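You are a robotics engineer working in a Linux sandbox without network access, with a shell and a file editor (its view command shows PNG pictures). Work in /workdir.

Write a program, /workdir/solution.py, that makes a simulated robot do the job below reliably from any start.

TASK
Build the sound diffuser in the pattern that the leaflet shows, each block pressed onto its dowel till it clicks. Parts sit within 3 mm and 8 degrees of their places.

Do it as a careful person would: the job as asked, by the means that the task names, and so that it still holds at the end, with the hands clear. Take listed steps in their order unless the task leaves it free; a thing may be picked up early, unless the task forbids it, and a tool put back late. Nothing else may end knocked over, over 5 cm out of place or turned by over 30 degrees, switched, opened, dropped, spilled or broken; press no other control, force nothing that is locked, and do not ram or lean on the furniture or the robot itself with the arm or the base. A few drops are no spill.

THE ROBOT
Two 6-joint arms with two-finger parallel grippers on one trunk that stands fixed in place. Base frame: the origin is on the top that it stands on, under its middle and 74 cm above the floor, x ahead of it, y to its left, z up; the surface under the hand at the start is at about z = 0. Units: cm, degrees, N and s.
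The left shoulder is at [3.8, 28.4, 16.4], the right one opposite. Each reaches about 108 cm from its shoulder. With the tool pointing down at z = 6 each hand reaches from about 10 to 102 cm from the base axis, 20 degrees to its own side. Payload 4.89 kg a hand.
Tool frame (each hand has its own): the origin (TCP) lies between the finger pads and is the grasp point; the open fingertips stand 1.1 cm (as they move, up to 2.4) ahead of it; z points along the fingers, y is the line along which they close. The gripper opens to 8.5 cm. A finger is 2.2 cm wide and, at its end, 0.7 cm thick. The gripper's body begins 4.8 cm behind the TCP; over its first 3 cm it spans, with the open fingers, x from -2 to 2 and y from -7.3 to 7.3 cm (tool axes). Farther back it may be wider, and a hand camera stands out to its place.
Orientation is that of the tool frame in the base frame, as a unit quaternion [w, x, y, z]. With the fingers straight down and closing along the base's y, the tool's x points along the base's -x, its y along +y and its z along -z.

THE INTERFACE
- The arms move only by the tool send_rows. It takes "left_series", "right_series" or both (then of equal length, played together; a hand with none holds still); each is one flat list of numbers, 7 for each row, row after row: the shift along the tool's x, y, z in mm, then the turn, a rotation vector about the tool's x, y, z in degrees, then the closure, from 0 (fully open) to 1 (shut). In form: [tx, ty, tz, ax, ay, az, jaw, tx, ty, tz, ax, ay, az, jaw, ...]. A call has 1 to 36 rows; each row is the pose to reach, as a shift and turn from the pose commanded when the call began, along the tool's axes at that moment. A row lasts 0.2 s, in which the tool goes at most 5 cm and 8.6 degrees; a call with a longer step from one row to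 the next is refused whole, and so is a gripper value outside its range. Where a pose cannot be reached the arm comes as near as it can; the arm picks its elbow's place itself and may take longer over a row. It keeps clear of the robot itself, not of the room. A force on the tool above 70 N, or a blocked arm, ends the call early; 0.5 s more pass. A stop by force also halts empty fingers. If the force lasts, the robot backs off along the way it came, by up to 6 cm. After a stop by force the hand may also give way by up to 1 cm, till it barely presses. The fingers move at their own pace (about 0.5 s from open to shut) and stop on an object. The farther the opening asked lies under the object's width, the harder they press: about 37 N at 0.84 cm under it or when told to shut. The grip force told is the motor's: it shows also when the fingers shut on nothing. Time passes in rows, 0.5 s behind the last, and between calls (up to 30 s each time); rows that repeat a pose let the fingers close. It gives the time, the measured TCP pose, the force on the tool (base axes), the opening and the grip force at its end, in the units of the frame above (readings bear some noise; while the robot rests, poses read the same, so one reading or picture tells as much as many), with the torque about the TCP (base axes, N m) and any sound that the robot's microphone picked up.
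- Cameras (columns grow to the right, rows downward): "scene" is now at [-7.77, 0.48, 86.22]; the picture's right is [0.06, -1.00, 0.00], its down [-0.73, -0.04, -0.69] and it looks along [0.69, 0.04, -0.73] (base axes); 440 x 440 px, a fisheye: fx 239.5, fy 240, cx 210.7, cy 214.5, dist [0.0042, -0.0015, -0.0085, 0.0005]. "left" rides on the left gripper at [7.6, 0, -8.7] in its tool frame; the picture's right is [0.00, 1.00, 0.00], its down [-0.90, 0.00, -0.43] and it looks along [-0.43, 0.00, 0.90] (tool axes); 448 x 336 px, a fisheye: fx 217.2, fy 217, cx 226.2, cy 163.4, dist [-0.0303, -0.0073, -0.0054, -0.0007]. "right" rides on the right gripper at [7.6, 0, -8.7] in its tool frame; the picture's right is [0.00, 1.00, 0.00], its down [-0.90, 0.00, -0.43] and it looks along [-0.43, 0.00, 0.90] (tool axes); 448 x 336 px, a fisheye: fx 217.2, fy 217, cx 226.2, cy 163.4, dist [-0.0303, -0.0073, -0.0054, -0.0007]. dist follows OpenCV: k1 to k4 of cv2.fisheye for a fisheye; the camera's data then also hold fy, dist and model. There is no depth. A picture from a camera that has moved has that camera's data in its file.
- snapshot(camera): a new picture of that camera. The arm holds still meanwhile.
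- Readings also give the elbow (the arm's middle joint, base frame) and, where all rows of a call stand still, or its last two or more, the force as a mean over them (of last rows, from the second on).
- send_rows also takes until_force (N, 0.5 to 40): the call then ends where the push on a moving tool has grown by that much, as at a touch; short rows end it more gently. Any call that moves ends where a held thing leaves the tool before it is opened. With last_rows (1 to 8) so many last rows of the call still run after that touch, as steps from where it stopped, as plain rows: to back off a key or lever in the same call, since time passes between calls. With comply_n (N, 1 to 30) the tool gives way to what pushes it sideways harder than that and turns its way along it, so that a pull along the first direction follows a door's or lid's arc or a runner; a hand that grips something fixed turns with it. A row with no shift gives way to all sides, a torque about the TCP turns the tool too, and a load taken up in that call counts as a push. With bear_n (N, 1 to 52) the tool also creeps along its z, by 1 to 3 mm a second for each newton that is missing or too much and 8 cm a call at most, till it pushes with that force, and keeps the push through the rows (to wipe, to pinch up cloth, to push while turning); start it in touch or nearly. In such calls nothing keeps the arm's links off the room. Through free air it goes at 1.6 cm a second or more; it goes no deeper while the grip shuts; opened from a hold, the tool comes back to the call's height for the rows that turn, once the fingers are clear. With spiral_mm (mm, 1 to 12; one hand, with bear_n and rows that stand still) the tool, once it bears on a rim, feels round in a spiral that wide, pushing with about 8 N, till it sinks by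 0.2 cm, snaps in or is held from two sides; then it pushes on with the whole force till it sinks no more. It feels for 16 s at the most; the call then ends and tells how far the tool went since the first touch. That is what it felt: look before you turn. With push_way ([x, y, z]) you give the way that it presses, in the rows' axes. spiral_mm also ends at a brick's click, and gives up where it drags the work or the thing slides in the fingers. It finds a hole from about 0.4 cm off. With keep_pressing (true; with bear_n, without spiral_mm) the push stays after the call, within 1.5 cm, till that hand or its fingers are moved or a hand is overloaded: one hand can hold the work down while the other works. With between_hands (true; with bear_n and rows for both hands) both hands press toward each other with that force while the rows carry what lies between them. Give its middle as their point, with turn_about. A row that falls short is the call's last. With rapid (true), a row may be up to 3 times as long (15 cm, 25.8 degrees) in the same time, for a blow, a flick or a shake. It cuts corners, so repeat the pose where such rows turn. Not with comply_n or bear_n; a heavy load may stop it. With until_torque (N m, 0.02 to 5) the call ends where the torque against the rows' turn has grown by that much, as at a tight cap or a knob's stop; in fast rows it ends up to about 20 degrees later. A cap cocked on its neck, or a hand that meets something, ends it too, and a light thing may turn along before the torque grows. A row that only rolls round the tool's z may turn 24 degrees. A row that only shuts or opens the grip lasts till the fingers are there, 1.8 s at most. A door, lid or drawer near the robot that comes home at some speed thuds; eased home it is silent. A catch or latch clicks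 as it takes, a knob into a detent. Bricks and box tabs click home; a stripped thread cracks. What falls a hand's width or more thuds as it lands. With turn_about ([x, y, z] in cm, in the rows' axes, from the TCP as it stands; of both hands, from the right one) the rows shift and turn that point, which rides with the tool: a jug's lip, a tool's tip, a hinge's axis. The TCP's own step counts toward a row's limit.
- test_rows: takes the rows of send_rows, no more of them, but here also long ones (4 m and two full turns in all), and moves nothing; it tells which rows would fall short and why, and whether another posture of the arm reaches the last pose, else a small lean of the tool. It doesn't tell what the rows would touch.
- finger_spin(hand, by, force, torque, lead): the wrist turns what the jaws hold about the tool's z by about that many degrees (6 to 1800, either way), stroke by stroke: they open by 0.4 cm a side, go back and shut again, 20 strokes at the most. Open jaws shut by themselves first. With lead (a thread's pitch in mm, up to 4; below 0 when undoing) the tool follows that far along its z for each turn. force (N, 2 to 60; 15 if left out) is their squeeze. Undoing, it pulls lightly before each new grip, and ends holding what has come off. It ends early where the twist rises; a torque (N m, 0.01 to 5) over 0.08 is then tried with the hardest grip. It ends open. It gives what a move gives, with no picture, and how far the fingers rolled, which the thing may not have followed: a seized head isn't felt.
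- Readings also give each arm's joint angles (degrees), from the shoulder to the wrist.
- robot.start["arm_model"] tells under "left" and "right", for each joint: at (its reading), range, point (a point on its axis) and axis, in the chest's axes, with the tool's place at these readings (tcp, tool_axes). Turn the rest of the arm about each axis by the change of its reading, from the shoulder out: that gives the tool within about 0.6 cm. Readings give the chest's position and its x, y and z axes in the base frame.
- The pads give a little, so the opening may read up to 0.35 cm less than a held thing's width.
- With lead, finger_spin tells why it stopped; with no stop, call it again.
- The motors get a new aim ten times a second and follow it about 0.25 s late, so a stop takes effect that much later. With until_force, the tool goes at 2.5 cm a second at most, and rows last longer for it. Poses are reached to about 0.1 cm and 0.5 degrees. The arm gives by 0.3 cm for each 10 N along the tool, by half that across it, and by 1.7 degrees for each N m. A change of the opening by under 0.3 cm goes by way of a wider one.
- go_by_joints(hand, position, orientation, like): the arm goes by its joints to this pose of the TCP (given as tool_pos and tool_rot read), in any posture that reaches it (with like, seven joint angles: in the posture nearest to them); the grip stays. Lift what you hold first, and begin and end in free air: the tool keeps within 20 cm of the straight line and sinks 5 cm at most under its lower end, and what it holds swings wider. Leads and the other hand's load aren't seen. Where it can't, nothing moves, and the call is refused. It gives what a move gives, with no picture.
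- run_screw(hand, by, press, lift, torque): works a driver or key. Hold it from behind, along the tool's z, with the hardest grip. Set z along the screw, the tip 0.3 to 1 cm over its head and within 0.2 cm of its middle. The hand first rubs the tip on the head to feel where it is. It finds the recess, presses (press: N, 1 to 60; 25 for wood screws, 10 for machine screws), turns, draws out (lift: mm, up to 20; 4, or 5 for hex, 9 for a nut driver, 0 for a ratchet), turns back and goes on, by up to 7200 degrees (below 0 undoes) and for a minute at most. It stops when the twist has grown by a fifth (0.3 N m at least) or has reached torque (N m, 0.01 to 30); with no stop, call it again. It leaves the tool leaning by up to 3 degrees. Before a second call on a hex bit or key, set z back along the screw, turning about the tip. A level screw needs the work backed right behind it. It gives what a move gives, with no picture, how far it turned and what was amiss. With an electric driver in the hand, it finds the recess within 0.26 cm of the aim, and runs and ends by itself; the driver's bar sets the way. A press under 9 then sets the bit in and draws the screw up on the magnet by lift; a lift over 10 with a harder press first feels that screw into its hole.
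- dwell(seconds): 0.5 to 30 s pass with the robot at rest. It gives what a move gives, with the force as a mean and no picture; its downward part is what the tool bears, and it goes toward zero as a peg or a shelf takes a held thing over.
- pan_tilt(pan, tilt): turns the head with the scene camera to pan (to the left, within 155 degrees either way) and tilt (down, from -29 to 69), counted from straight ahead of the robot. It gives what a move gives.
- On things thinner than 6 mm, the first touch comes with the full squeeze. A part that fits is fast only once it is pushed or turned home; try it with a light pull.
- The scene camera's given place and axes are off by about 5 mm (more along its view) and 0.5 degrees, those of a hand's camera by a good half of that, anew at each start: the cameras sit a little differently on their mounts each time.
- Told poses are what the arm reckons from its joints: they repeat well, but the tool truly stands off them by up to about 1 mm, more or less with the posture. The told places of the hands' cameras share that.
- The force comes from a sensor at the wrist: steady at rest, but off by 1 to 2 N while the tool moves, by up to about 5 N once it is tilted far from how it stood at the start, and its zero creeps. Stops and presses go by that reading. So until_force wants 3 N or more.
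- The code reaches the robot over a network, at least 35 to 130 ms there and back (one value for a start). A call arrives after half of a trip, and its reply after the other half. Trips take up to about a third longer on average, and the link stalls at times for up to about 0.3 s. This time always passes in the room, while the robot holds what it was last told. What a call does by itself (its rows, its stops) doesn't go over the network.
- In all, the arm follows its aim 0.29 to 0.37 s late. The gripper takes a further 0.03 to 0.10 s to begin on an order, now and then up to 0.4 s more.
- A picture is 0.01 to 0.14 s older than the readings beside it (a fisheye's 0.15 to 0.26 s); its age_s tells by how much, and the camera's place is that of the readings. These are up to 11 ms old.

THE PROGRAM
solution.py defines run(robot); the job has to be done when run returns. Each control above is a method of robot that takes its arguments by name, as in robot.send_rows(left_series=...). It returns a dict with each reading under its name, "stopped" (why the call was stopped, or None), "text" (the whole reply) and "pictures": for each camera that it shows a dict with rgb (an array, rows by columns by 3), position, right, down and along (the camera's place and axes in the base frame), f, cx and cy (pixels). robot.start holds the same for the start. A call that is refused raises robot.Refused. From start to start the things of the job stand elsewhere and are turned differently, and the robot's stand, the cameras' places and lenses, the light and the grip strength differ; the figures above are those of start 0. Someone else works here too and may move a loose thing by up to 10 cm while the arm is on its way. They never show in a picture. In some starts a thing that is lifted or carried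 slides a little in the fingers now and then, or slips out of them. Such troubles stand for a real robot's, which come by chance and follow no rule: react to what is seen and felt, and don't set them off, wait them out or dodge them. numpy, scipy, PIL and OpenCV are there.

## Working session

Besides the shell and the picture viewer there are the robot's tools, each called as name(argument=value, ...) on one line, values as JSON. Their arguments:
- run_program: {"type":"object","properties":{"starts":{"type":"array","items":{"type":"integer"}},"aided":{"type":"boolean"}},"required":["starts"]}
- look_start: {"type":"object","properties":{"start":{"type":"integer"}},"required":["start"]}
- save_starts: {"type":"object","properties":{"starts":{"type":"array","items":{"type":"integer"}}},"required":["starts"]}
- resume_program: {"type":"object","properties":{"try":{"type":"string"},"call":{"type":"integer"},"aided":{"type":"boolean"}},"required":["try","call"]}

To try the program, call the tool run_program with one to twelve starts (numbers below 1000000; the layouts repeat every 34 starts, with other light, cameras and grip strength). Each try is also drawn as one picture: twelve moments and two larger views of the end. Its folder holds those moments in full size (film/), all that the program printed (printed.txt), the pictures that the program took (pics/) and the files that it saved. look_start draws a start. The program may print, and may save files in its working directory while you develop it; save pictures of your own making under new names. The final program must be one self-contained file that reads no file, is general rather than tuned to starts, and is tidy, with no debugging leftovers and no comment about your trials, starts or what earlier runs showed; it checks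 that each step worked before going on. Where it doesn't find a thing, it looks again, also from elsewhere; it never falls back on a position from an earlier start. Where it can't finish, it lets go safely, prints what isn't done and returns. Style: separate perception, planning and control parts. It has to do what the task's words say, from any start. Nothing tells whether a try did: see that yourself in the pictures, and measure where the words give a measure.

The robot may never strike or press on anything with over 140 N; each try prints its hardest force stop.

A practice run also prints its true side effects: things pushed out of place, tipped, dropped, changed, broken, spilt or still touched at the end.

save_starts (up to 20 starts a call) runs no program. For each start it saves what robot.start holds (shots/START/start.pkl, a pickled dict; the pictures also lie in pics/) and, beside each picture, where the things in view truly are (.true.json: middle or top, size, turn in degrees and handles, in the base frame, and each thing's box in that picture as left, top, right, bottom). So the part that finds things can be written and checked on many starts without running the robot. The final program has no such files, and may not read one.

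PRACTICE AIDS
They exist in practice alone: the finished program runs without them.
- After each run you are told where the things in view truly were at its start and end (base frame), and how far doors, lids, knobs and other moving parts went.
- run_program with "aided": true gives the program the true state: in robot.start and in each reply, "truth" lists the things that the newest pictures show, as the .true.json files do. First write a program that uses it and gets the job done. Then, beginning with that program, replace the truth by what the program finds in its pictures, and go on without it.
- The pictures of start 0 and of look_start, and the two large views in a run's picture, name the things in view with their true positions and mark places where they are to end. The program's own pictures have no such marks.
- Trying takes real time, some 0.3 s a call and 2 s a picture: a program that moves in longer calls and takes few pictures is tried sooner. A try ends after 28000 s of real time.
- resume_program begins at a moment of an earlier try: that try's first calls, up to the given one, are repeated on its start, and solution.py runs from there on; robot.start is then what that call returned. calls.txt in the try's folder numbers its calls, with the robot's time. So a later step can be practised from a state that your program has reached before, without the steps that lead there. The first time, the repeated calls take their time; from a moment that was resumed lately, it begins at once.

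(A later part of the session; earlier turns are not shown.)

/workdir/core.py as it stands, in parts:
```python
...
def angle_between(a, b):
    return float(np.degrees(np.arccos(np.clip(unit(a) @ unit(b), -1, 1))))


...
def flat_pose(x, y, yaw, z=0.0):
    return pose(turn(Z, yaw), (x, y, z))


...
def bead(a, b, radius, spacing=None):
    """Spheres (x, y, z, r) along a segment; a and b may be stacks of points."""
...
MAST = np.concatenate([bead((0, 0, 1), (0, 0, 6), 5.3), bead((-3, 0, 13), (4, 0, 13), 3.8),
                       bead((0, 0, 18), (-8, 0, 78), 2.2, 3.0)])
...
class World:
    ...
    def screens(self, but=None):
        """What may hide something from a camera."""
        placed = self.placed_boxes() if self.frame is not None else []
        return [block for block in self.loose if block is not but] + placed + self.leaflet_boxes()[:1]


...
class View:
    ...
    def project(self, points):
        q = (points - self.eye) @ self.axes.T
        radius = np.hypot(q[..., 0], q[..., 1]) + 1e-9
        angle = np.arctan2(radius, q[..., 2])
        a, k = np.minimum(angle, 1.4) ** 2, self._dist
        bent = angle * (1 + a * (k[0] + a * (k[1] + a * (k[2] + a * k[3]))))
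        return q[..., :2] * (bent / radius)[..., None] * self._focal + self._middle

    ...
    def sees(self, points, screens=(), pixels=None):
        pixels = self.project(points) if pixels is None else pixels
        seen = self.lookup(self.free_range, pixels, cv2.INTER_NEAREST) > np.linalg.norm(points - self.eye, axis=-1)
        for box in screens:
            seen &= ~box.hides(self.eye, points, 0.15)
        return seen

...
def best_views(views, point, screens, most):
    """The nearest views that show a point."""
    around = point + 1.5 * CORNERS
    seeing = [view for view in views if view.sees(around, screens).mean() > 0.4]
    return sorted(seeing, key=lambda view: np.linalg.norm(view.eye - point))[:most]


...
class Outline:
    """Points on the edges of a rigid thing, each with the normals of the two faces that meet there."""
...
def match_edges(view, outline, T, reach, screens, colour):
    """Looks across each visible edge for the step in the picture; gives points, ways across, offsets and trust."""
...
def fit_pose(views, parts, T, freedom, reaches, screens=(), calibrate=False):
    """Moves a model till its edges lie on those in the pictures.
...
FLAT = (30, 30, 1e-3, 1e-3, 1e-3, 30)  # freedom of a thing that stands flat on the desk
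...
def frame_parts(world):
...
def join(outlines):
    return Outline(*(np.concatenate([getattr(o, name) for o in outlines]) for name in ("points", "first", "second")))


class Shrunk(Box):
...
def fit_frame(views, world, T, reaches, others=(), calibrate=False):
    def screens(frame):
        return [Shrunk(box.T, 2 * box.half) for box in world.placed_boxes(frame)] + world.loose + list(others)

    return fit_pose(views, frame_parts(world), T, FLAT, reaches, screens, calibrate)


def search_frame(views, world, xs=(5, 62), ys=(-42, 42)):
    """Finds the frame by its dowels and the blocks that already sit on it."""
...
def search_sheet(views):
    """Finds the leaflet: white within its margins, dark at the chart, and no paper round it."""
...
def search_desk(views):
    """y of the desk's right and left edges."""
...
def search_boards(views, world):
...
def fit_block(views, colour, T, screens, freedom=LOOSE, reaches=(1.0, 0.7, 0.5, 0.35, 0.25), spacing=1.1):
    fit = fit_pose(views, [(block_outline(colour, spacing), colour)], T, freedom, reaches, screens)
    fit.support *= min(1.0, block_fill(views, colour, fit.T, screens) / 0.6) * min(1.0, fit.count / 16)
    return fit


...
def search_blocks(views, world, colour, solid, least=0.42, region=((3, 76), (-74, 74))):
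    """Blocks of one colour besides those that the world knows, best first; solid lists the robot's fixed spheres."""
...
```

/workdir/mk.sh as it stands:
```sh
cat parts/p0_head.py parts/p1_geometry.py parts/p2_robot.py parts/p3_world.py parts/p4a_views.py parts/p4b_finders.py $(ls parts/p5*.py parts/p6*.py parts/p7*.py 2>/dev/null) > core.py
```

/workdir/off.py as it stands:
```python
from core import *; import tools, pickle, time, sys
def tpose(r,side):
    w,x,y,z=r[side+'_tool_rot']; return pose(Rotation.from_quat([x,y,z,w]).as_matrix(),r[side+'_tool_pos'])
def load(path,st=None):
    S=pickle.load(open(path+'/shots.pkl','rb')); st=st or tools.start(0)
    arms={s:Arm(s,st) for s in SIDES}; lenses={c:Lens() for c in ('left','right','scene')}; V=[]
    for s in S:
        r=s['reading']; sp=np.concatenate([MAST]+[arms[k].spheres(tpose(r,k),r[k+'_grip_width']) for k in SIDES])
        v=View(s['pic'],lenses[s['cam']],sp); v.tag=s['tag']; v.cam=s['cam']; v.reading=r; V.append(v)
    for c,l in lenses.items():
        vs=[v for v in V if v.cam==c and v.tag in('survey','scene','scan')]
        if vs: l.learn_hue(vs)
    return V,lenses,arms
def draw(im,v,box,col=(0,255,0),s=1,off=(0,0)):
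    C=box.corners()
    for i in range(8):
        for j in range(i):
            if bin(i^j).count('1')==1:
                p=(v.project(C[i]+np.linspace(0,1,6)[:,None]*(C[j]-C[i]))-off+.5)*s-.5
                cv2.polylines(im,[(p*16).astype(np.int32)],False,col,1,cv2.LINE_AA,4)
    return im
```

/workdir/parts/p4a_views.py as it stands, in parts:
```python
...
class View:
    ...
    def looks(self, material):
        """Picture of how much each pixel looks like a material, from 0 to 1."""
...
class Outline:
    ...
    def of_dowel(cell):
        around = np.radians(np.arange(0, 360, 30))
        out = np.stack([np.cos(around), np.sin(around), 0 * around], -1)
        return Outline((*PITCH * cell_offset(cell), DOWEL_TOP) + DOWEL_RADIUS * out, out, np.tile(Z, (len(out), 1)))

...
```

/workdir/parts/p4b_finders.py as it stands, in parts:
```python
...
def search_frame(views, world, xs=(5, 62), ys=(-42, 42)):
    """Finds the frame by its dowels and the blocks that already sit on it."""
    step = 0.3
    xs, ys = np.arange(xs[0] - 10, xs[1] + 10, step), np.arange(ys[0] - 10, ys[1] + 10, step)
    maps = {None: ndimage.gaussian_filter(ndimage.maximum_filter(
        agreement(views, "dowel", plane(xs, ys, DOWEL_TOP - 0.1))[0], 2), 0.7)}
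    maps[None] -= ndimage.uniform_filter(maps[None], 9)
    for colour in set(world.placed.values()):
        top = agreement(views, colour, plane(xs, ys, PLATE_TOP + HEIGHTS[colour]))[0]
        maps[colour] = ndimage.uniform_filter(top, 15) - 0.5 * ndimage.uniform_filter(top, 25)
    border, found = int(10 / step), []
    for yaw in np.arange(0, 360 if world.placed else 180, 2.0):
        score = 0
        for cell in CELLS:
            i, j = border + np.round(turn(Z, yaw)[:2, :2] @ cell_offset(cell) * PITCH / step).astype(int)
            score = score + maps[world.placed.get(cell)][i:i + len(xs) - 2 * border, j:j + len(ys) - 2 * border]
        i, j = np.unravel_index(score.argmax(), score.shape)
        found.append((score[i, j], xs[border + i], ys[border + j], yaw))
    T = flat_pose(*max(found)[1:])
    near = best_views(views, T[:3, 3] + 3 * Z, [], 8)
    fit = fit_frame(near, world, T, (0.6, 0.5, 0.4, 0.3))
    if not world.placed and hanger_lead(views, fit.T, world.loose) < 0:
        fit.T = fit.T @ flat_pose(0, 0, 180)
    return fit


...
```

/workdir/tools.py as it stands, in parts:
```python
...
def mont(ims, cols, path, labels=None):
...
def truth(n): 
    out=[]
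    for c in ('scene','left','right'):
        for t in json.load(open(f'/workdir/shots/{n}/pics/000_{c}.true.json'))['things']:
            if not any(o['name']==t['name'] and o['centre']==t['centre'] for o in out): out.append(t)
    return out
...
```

```bash
cd /workdir && cat > t2.py <<'E'
from off import *
np.set_printoptions(precision=2,suppress=True,linewidth=200)
def colour(t): return {3.0:'cream',5.5:'orange',8.0:'blue',10.5:'black'}[t['size'][2]]
def setup(n):
    V,L,A=load(f'runs/008_start{n}')
    T=pickle.load(open(f'runs/008_start{n}/truth.pkl','rb'))
    W=World(); S=[v for v in V if v.tag in('survey','scene')]; H=[v for v in S if v.cam!='scene']
    W.desk=search_desk(H); W.sheet=search_sheet(S); fit=search_frame(H,W)
    W.frame=fit_frame([v for v in V if v.tag=='frame'],W,fit.T,(.5,.4,.3,.2,.15,.15),calibrate=True).T
    W.boards=search_boards(H,W)
    return V,L,A,T,W,H
if __name__=='__main__':
  for n in map(int,sys.argv[1:]):
    V,L,A,T,W,H=setup(n)
    TB=[t for t in T if t['name']=='diffuser block']
    solid=np.concatenate([MAST]+[bead(a.base-15*Z,a.base,7) for a in A.values()])
    H=[v for v in V if v.cam!='scene']
    for c in ('orange','blue','black','cream'):
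        t0=time.time(); found=search_blocks(H,W,c,solid); out=[]
        for s,b in found:
            t=min((t for t in TB if colour(t)==c),key=lambda t:np.linalg.norm(t['centre']-b.centre))
            e=b.centre-t['centre']; tilt=angle_between(b.T[:3,2],Z)
            out.append(f"{s:.2f} {e if np.linalg.norm(e)<2 else 'FALSE'+str(b.centre)} t{tilt:.0f}/{t['tilt']}")
        W.loose+=[b for s,b in found[:3]]
        print(n,c,len(found),f'{time.time()-t0:.1f}s',' | '.join(out))
        for t in TB[:12]:
            if colour(t)==c and not any(np.linalg.norm(t['centre']-b.centre)<2 for s,b in found[:3]): print('      MISSED',t['centre'],t['tilt'])
E
(python3 t2.py 1 2 7 10 11 > /tmp/a 2>&1 & python3 t2.py 16 20 24 25 28 > /tmp/b 2>&1; wait; cat /tmp/a /tmp/b)
```

```text
1 orange 3 0.9s 0.96 [-0.04 -0.14  0.19] t0/0 | 0.91 [-0.13 -0.12  0.52] t90/90 | 0.87 [ 0.02 -0.02  0.12] t0/0
1 blue 3 1.0s 0.85 [-0.14 -0.01  0.38] t0/0 | 0.85 [-0.06 -0.01  0.42] t0/0 | 0.77 [-0.06 -0.01  0.24] t90/90
1 black 4 2.7s 0.94 [0.06 0.05 0.29] t0/0 | 0.89 [ 0.08 -0.01  0.21] t0/0 | 0.80 [-0.15 -0.09  0.37] t0/0 | 0.44 FALSE[ 30.86 -69.04   5.3 ] t85/0
1 cream 5 3.1s 0.85 [-0.15  0.04  0.4 ] t18/19 | 0.78 FALSE[ 3.87 50.3   3.08] t13/19 | 0.76 [-0.07 -0.04  0.39] t0/0 | 0.68 [-0.11 -0.12  0.51] t0/0 | 0.43 FALSE[19.52 -1.68  7.4 ] t16/0
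      MISSED [32.6, 26.9, 2.6] 0
2 orange 3 0.8s 0.96 [-0.17  0.05  0.16] t17/17 | 0.93 [-0.11 -0.01  0.55] t90/90 | 0.88 [-0.3  -0.08  0.41] t0/0
2 blue 3 1.1s 0.96 [ 0.09 -0.02  0.37] t0/0 | 0.92 [-0.08 -0.11  0.29] t0/0 | 0.90 [-0.03  0.08  0.26] t68/68
2 black 3 2.9s 0.93 [ 0.05 -0.08  0.3 ] t0/0 | 0.82 [-0.2  -0.    0.37] t0/0 | 0.70 [-0.14  0.01  0.45] t90/90
      MISSED [20.2, -37.1, 6.4] 0
2 cream 3 3.0s 0.90 [0.03 0.13 0.2 ] t0/0 | 0.77 [-0.04 -0.06  0.46] t0/0 | 0.70 [-0.24 -0.04  0.46] t0/0
7 orange 3 1.0s 0.86 [ 0.09 -0.18  0.44] t0/0 | 0.81 [-0.16  0.1   0.23] t0/0 | 0.81 [-0.15  0.05  0.22] t0/0
7 blue 3 1.1s 0.97 [-0.07  0.26  0.07] t83/97 | 0.84 [-0.16  0.    0.37] t90/90 | 0.69 [-0.   -0.06  0.49] t0/0
7 black 3 2.6s 0.86 [-0.02 -0.09  0.15] t78/77 | 0.85 [ 0.15 -0.21  0.19] t90/90 | 0.72 [ 0.06 -0.44 -0.12] t0/0
7 cream 3 2.9s 0.85 [-0.09  0.1   0.45] t0/0 | 0.80 [ 0.23 -0.03  0.53] t0/0 | 0.76 [ 0.21 -0.05  0.4 ] t16/16
10 orange 3 0.9s 0.87 [0.16 0.01 0.22] t0/0 | 0.78 [-0.21 -0.02  0.38] t0/0 | 0.72 [0.2  0.15 0.45] t0/0
10 blue 3 1.0s 0.84 [0.18 0.12 0.35] t0/0 | 0.82 [-0.06 -0.    0.5 ] t0/0 | 0.81 [-0.1  -0.07  0.27] t57/56
10 black 3 2.4s 0.89 [0.25 0.11 0.28] t0/0 | 0.88 [0.11 0.08 0.18] t0/0 | 0.71 [-0.03  0.12  0.31] t0/0
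10 cream 3 2.8s 0.87 [-0.16  0.08  0.38] t0/0 | 0.82 [0.23 0.16 0.18] t17/19 | 0.82 [-0.27  0.15  0.01] t0/0
11 orange 3 1.0s 0.90 [-0.06 -0.1   0.33] t0/0 | 0.83 [-0.08 -0.04  0.46] t81/0 | 0.77 [-0.05  0.18  0.36] t0/0
11 blue 3 1.1s 0.98 [-0.03 -0.1   0.31] t0/0 | 0.88 [-0.07  0.01  0.44] t0/0 | 0.80 [ 0.05 -0.1   0.35] t17/17
11 black 3 2.1s 0.92 [-0.02 -0.11  0.39] t0/0 | 0.92 [-0.01 -0.11  0.27] t0/0 | 0.87 [-0.22 -0.12  0.2 ] t0/0
11 cream 3 3.0s 0.79 [-0.01 -0.21  0.3 ] t0/0 | 0.77 [-0.01  0.17  0.59] t0/0 | 0.66 [-0.07 -0.15  0.48] t17/17
16 orange 3 1.0s 0.90 [ 0.03 -0.09  0.34] t0/0 | 0.85 [-0.   -0.15  0.31] t0/0 | 0.81 [-0.1   0.08  0.29] t17/18
16 blue 3 1.2s 0.97 [-0.08  0.02  0.31] t90/90 | 0.93 [-0.17 -0.14  0.07] t0/0 | 0.90 [ 0.01 -0.01  0.45] t0/0
16 black 5 2.4s 0.97 [0.01 0.06 0.25] t0/0 | 0.89 [-0.06 -0.13  0.15] t71/71 | 0.82 [ 0.01 -0.09  0.24] t90/90 | 0.45 FALSE[ 46.1  -68.46   6.4 ] t89/90 | 0.45 FALSE[ 35.05 -69.03   5.73] t89/90
16 cream 3 3.2s 0.94 [-0.03 -0.07  0.26] t0/0 | 0.92 [-0.01  0.02  0.32] t0/0 | 0.74 [-0.03  0.11  0.36] t0/0
20 orange 3 1.0s 0.95 [0.06 0.19 0.16] t22/22 | 0.90 [-0.21 -0.06  0.32] t0/0 | 0.79 [-0.28 -0.01  0.42] t17/18
20 blue 3 1.1s 0.90 [ 0.06 -0.04  0.41] t14/15 | 0.85 [0.21 0.08 0.17] t20/19 | 0.78 [-0.05 -0.15  0.1 ] t0/1
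20 black 6 3.4s 0.90 [ 0.07 -0.02  0.26] t90/90 | 0.84 [ 0.01 -0.29  0.08] t0/0 | 0.81 [-0.25 -0.09  0.35] t90/90 | 0.54 FALSE[ 32.88 -74.93   4.64] t86/90 | 0.48 FALSE[ 61.42 -74.91   4.7 ] t78/90 | 0.48 FALSE[ 52.79 -74.79   4.81] t88/90
20 cream 2 3.6s 0.90 [0.12 0.03 0.14] t0/0 | 0.81 [0.16 0.07 0.29] t0/0
      MISSED [17.7, -8.4, 1.5] 0
24 orange 3 0.9s 0.89 [-0.08 -0.11  0.18] t0/0 | 0.88 [ 0.13 -0.08  0.36] t0/0 | 0.77 [0.16 0.04 0.4 ] t0/0
24 blue 3 1.1s 0.94 [-0.06 -0.16  0.39] t0/0 | 0.93 [-0.16 -0.11  0.16] t90/90 | 0.89 [ 0.14 -0.03  0.38] t0/0
24 black 3 2.7s 0.89 [-0.03 -0.08  0.29] t0/0 | 0.74 [-0.08 -0.11  0.11] t0/0 | 0.45 [0.2  0.65 1.02] t89/90
24 cream 3 2.3s 0.94 [ 0.06 -0.06  0.46] t0/0 | 0.91 [-0.09 -0.01  0.06] t0/0 | 0.86 [-0.16 -0.17  0.26] t17/17
25 orange 3 0.8s 0.88 [0.01 0.12 0.24] t13/12 | 0.77 [ 0.04 -0.21  0.14] t17/18 | 0.76 [-0.07 -0.2   0.3 ] t0/0
25 blue 3 0.9s 0.93 [-0.08  0.05  0.47] t90/90 | 0.91 [0.15 0.05 0.24] t0/0 | 0.83 [-0.05  0.03  0.34] t10/12
25 black 3 1.0s 0.92 [-0.07 -0.23 -0.13] t90/90 | 0.89 [0.01 0.18 0.38] t90/90 | 0.86 [-0.08 -0.12  0.16] t0/0
25 cream 4 2.7s 0.87 [-0.1   0.04  0.17] t0/0 | 0.79 [-0.03 -0.07  0.02] t0/0 | 0.68 [-0.1   0.08  0.3 ] t11/13 | 0.47 FALSE[ 17.99 -49.05   1.42] t10/0
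28 orange 3 1.0s 0.91 [-0.08  0.23  0.59] t0/0 | 0.75 [-0.2   0.08  0.62] t0/0 | 0.66 [ 0.01 -0.29  0.32] t0/0
28 blue 3 1.1s 0.87 [-0.04 -0.25  0.07] t0/0 | 0.75 [0.06 0.23 0.19] t13/13 | 0.68 [-0.21  0.32  0.38] t90/90
28 black 3 2.7s 0.86 [ 0.   -0.19  0.18] t0/0 | 0.84 [-0.1   0.18  0.14] t0/0 | 0.61 [ 0.01 -0.15  0.47] t0/0
28 cream 3 3.3s 0.70 [-0.09  0.34  0.38] t12/13 | 0.60 [ 0.34 -0.16  0.14] t0/0 | 0.59 [-0.17  0.25  0.26] t0/0
```

```bash
cd /workdir && cat > t3.py <<'E'
from t2 import *
import core
for n in (1,2,7,10,11,16,20,24,25,28):
    V,L,A=load(f'runs/008_start{n}')
    T=pickle.load(open(f'runs/008_start{n}/truth.pkl','rb'))
    fr=[t for t in T if 'frame' in t['name']][0]; F=flat_pose(*fr['centre'][:2],fr['yaw'])@flat_pose(0,-1.55,0)
    W=World(); P=frame_parts(W); FV=[v for v in V if v.tag=='frame']
    out=[]
    fit=fit_pose(FV,P,F,FLAT,(.5,.4,.3,.2,.15,.15),calibrate=True)
    for parts in (P[:1],P[1:]):
        f=fit_pose(FV,parts,fit.T,FLAT,(.3,.2,.15,.15),calibrate=True); out+=[L['left'].error[2],L['right'].error[2],f.support]
    # dowel radial residual
    o=[]
    for v in FV:
        p,a,off,tr,px=match_edges(v,P[1][0],f.T,.15,[],'dowel'); o.append(np.median(off[tr>.5]))
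    print(n,np.array(out),np.mean(o).round(3))
    if n==25:
        v=FV[0]; im=tools.up(v.rgb.astype(np.uint8)[40:220,120:330],6)
        for outline,c in P:
            p,a,off,tr,px=match_edges(v,outline,f.T,.15,[],c)
            for q,qq in zip(v.project(p),v.project(p+a*off[:,None])):
                cv2.circle(im,tuple(((q-(120,40)+.5)*6-.5).astype(int)),1,(0,255,0),-1);cv2.circle(im,tuple(((qq-(120,40)+.5)*6-.5).astype(int)),1,(255,0,255),-1)
        tools.mont([im],1,'v/a.png')
E
python3 t3.py
```

```text
1 [-0.31 -0.16  0.88 -0.29 -0.1   0.98] -0.018
2 [-0.6  -0.42  0.87 -0.6  -0.29  0.96] -0.025
7 [ 0.51 -0.98  0.69  0.6  -0.85  0.91] -0.017
10 [-0.28 -1.    0.85 -0.22 -0.91  0.92] -0.021
11 [-0.42 -1.9   0.9  -0.37 -1.81  0.99] -0.021
16 [-0.45  0.48  0.76 -0.4   0.48  0.96] -0.015
20 [-0.48 -0.58  0.88 -0.44 -0.59  0.92] -0.019
24 [-0.16 -0.14  0.94 -0.1  -0.09  0.98] -0.012
25 [-0.63 -1.09  0.93 -0.54 -1.01  0.96] -0.025
28 [-0.59  0.08  0.72 -0.59 -0.12  0.74] -0.028
```

View /workdir/v/a.png

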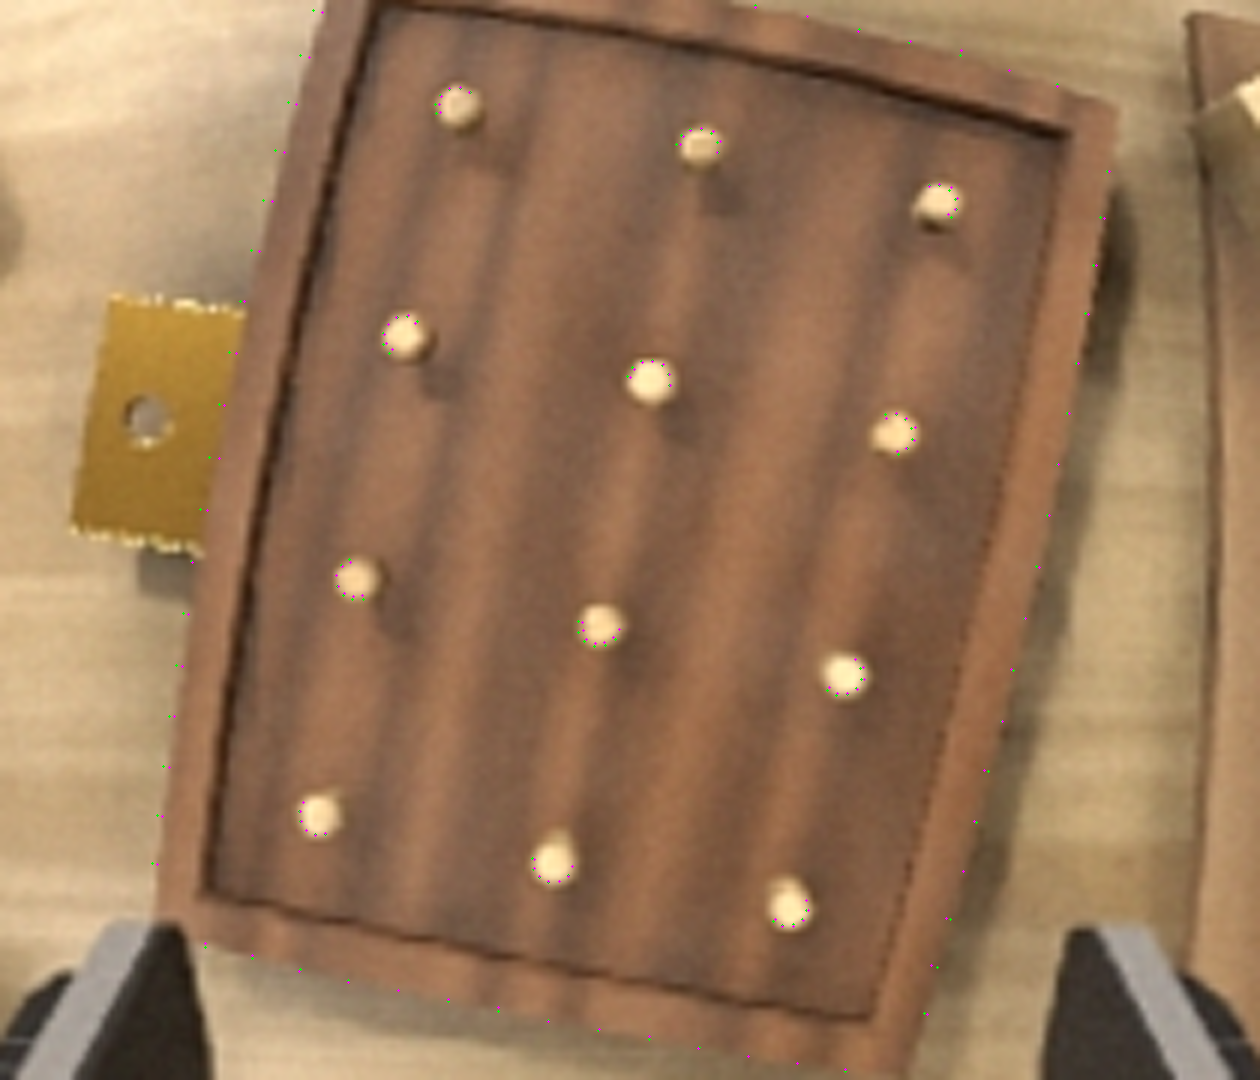

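```bash
cd /workdir && cat > t3.py <<'E'
from t2 import *
import core
res={}
for n in (1,7,10,11,16,25):
    V,L,A,T,W,H=setup(n)
    solid=MAST
    H=[v for v in V if v.cam!='scene']
    B=[b for c in ('orange','blue') for s,b in search_blocks(H,W,c,solid)[:3]]; W.loose=B
    TB=[t for t in T if t['name']=='diffuser block']
    P=frame_parts(W); FV=[v for v in V if v.tag=='frame']; AV=[v for v in H if v.sees(W.frame[:3,3][None]+2*Z)[0]]
    for dr,dd in ((0,0),(-.2,-.2),(-.3,-.3),(-.4,-.4),(-.2,-.4),(-.4,-.2)):
        Q=[(Outline(o.points+d*Z,o.first,o.second),c) for (o,c),d in zip(P,(dr,dd))]
        f=fit_pose(AV,Q,W.frame,FLAT,(.4,.3,.2,.15,.15),B,calibrate=True)
        ez=[]
        for b in B:
            g=fit_block(best_views(H,b.centre,W.screens(b),7),b.colour,b.T,W.screens(b),reaches=(.5,.4,.3,.25))
            t=min(TB,key=lambda t:np.linalg.norm(t['centre']-b.centre)); ez.append(g.T[:3,3]-t['centre'])
        res.setdefault((dr,dd),[]).append((f.support,np.mean(ez,0)[2],np.std(ez,0).mean(),L['left'].error[2],L['right'].error[2]))
for k,v in res.items(): print(k,np.round(np.mean(v,0),3).tolist(),np.array(v)[:,1])
E
python3 t3.py
```

```text
(0, 0) [0.867, 0.279, 0.07, -0.235, -0.711] [0.3  0.23 0.24 0.31 0.27 0.32]
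(-0.2, -0.2) [0.869, 0.08, 0.069, -0.049, -0.525] [0.12 0.04 0.05 0.11 0.07 0.08]
(-0.3, -0.3) [0.869, -0.018, 0.068, 0.044, -0.433] [ 0.02 -0.05 -0.05  0.02 -0.02 -0.01]
(-0.4, -0.4) [0.871, -0.117, 0.069, 0.136, -0.341] [-0.1  -0.15 -0.16 -0.08 -0.12 -0.11]
(-0.2, -0.4) [0.858, 0.006, 0.081, 0.018, -0.462] [ 0.06 -0.04 -0.02  0.04 -0.01  0.01]
(-0.4, -0.2) [0.855, -0.035, 0.059, 0.062, -0.408] [-0.01 -0.07 -0.08  0.01 -0.04 -0.03]
```

```bash
cd /workdir && sed -i 's/^PITCH, PLATE_TOP, RIM_TOP, DOWEL_TOP, DOWEL_RADIUS = .*/PITCH, PLATE_TOP, RIM_TOP = 4.7, 2.0, 2.3\nDOWEL_RADIUS, DOWEL_EDGE, DOWEL_TOP = 0.39, 2.95, 3.2  # a chamfer lies between its edge and its top/' parts/p3_world.py && sed -i 's/cell_offset(cell), DOWEL_TOP) + DOWEL_RADIUS/cell_offset(cell), DOWEL_EDGE) + DOWEL_RADIUS/' parts/p4a_views.py && sed -i 's/DOWEL_TOP - 0.1/DOWEL_EDGE/' parts/p4b_finders.py && sh mk.sh && cat > t4.py <<'E'
from t2 import *
ims=[]
for n,p in ((20,(17.7,-8.4,3)),(1,(3.87,50.3,3)),(25,(18,-49,2)),(28,(0,0,0)),(11,None)):
    V,L,A=load(f'runs/008_start{n}')
    T=pickle.load(open(f'runs/008_start{n}/truth.pkl','rb'))
    mat='cream'
    if n==28: p=[t for t in T if t.get('size',[0]*3)[2]==3][0]['centre']
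    if n==11: p=[t for t in T if t.get('size',[0]*3)[2]==5.5][1]['centre']; mat='orange'; print([t['centre'] for t in T if t.get('size',[0]*3)[2]==5.5])
    vs=best_views([v for v in V if v.cam!='scene'],np.array(p,float),[],4)
    for k in range(4):
        if k>=len(vs): ims+=[np.zeros((200,200,3),np.uint8)]*2; continue
        v=vs[k]; c=v.project(np.array(p,float))
        for im in (v.rgb,v.looks(mat)*255): ims.append(tools.up(cv2.getRectSubPix(im.astype(np.uint8),(80,80),tuple(map(float,c))),2.5))
tools.mont(ims,8,'v/a.png')
E
python3 t4.py
```

```text
[[36.9, -17.6, 3.9], [37.1, -24.8, 3.9], [28.1, 42.7, 3.9]]
```

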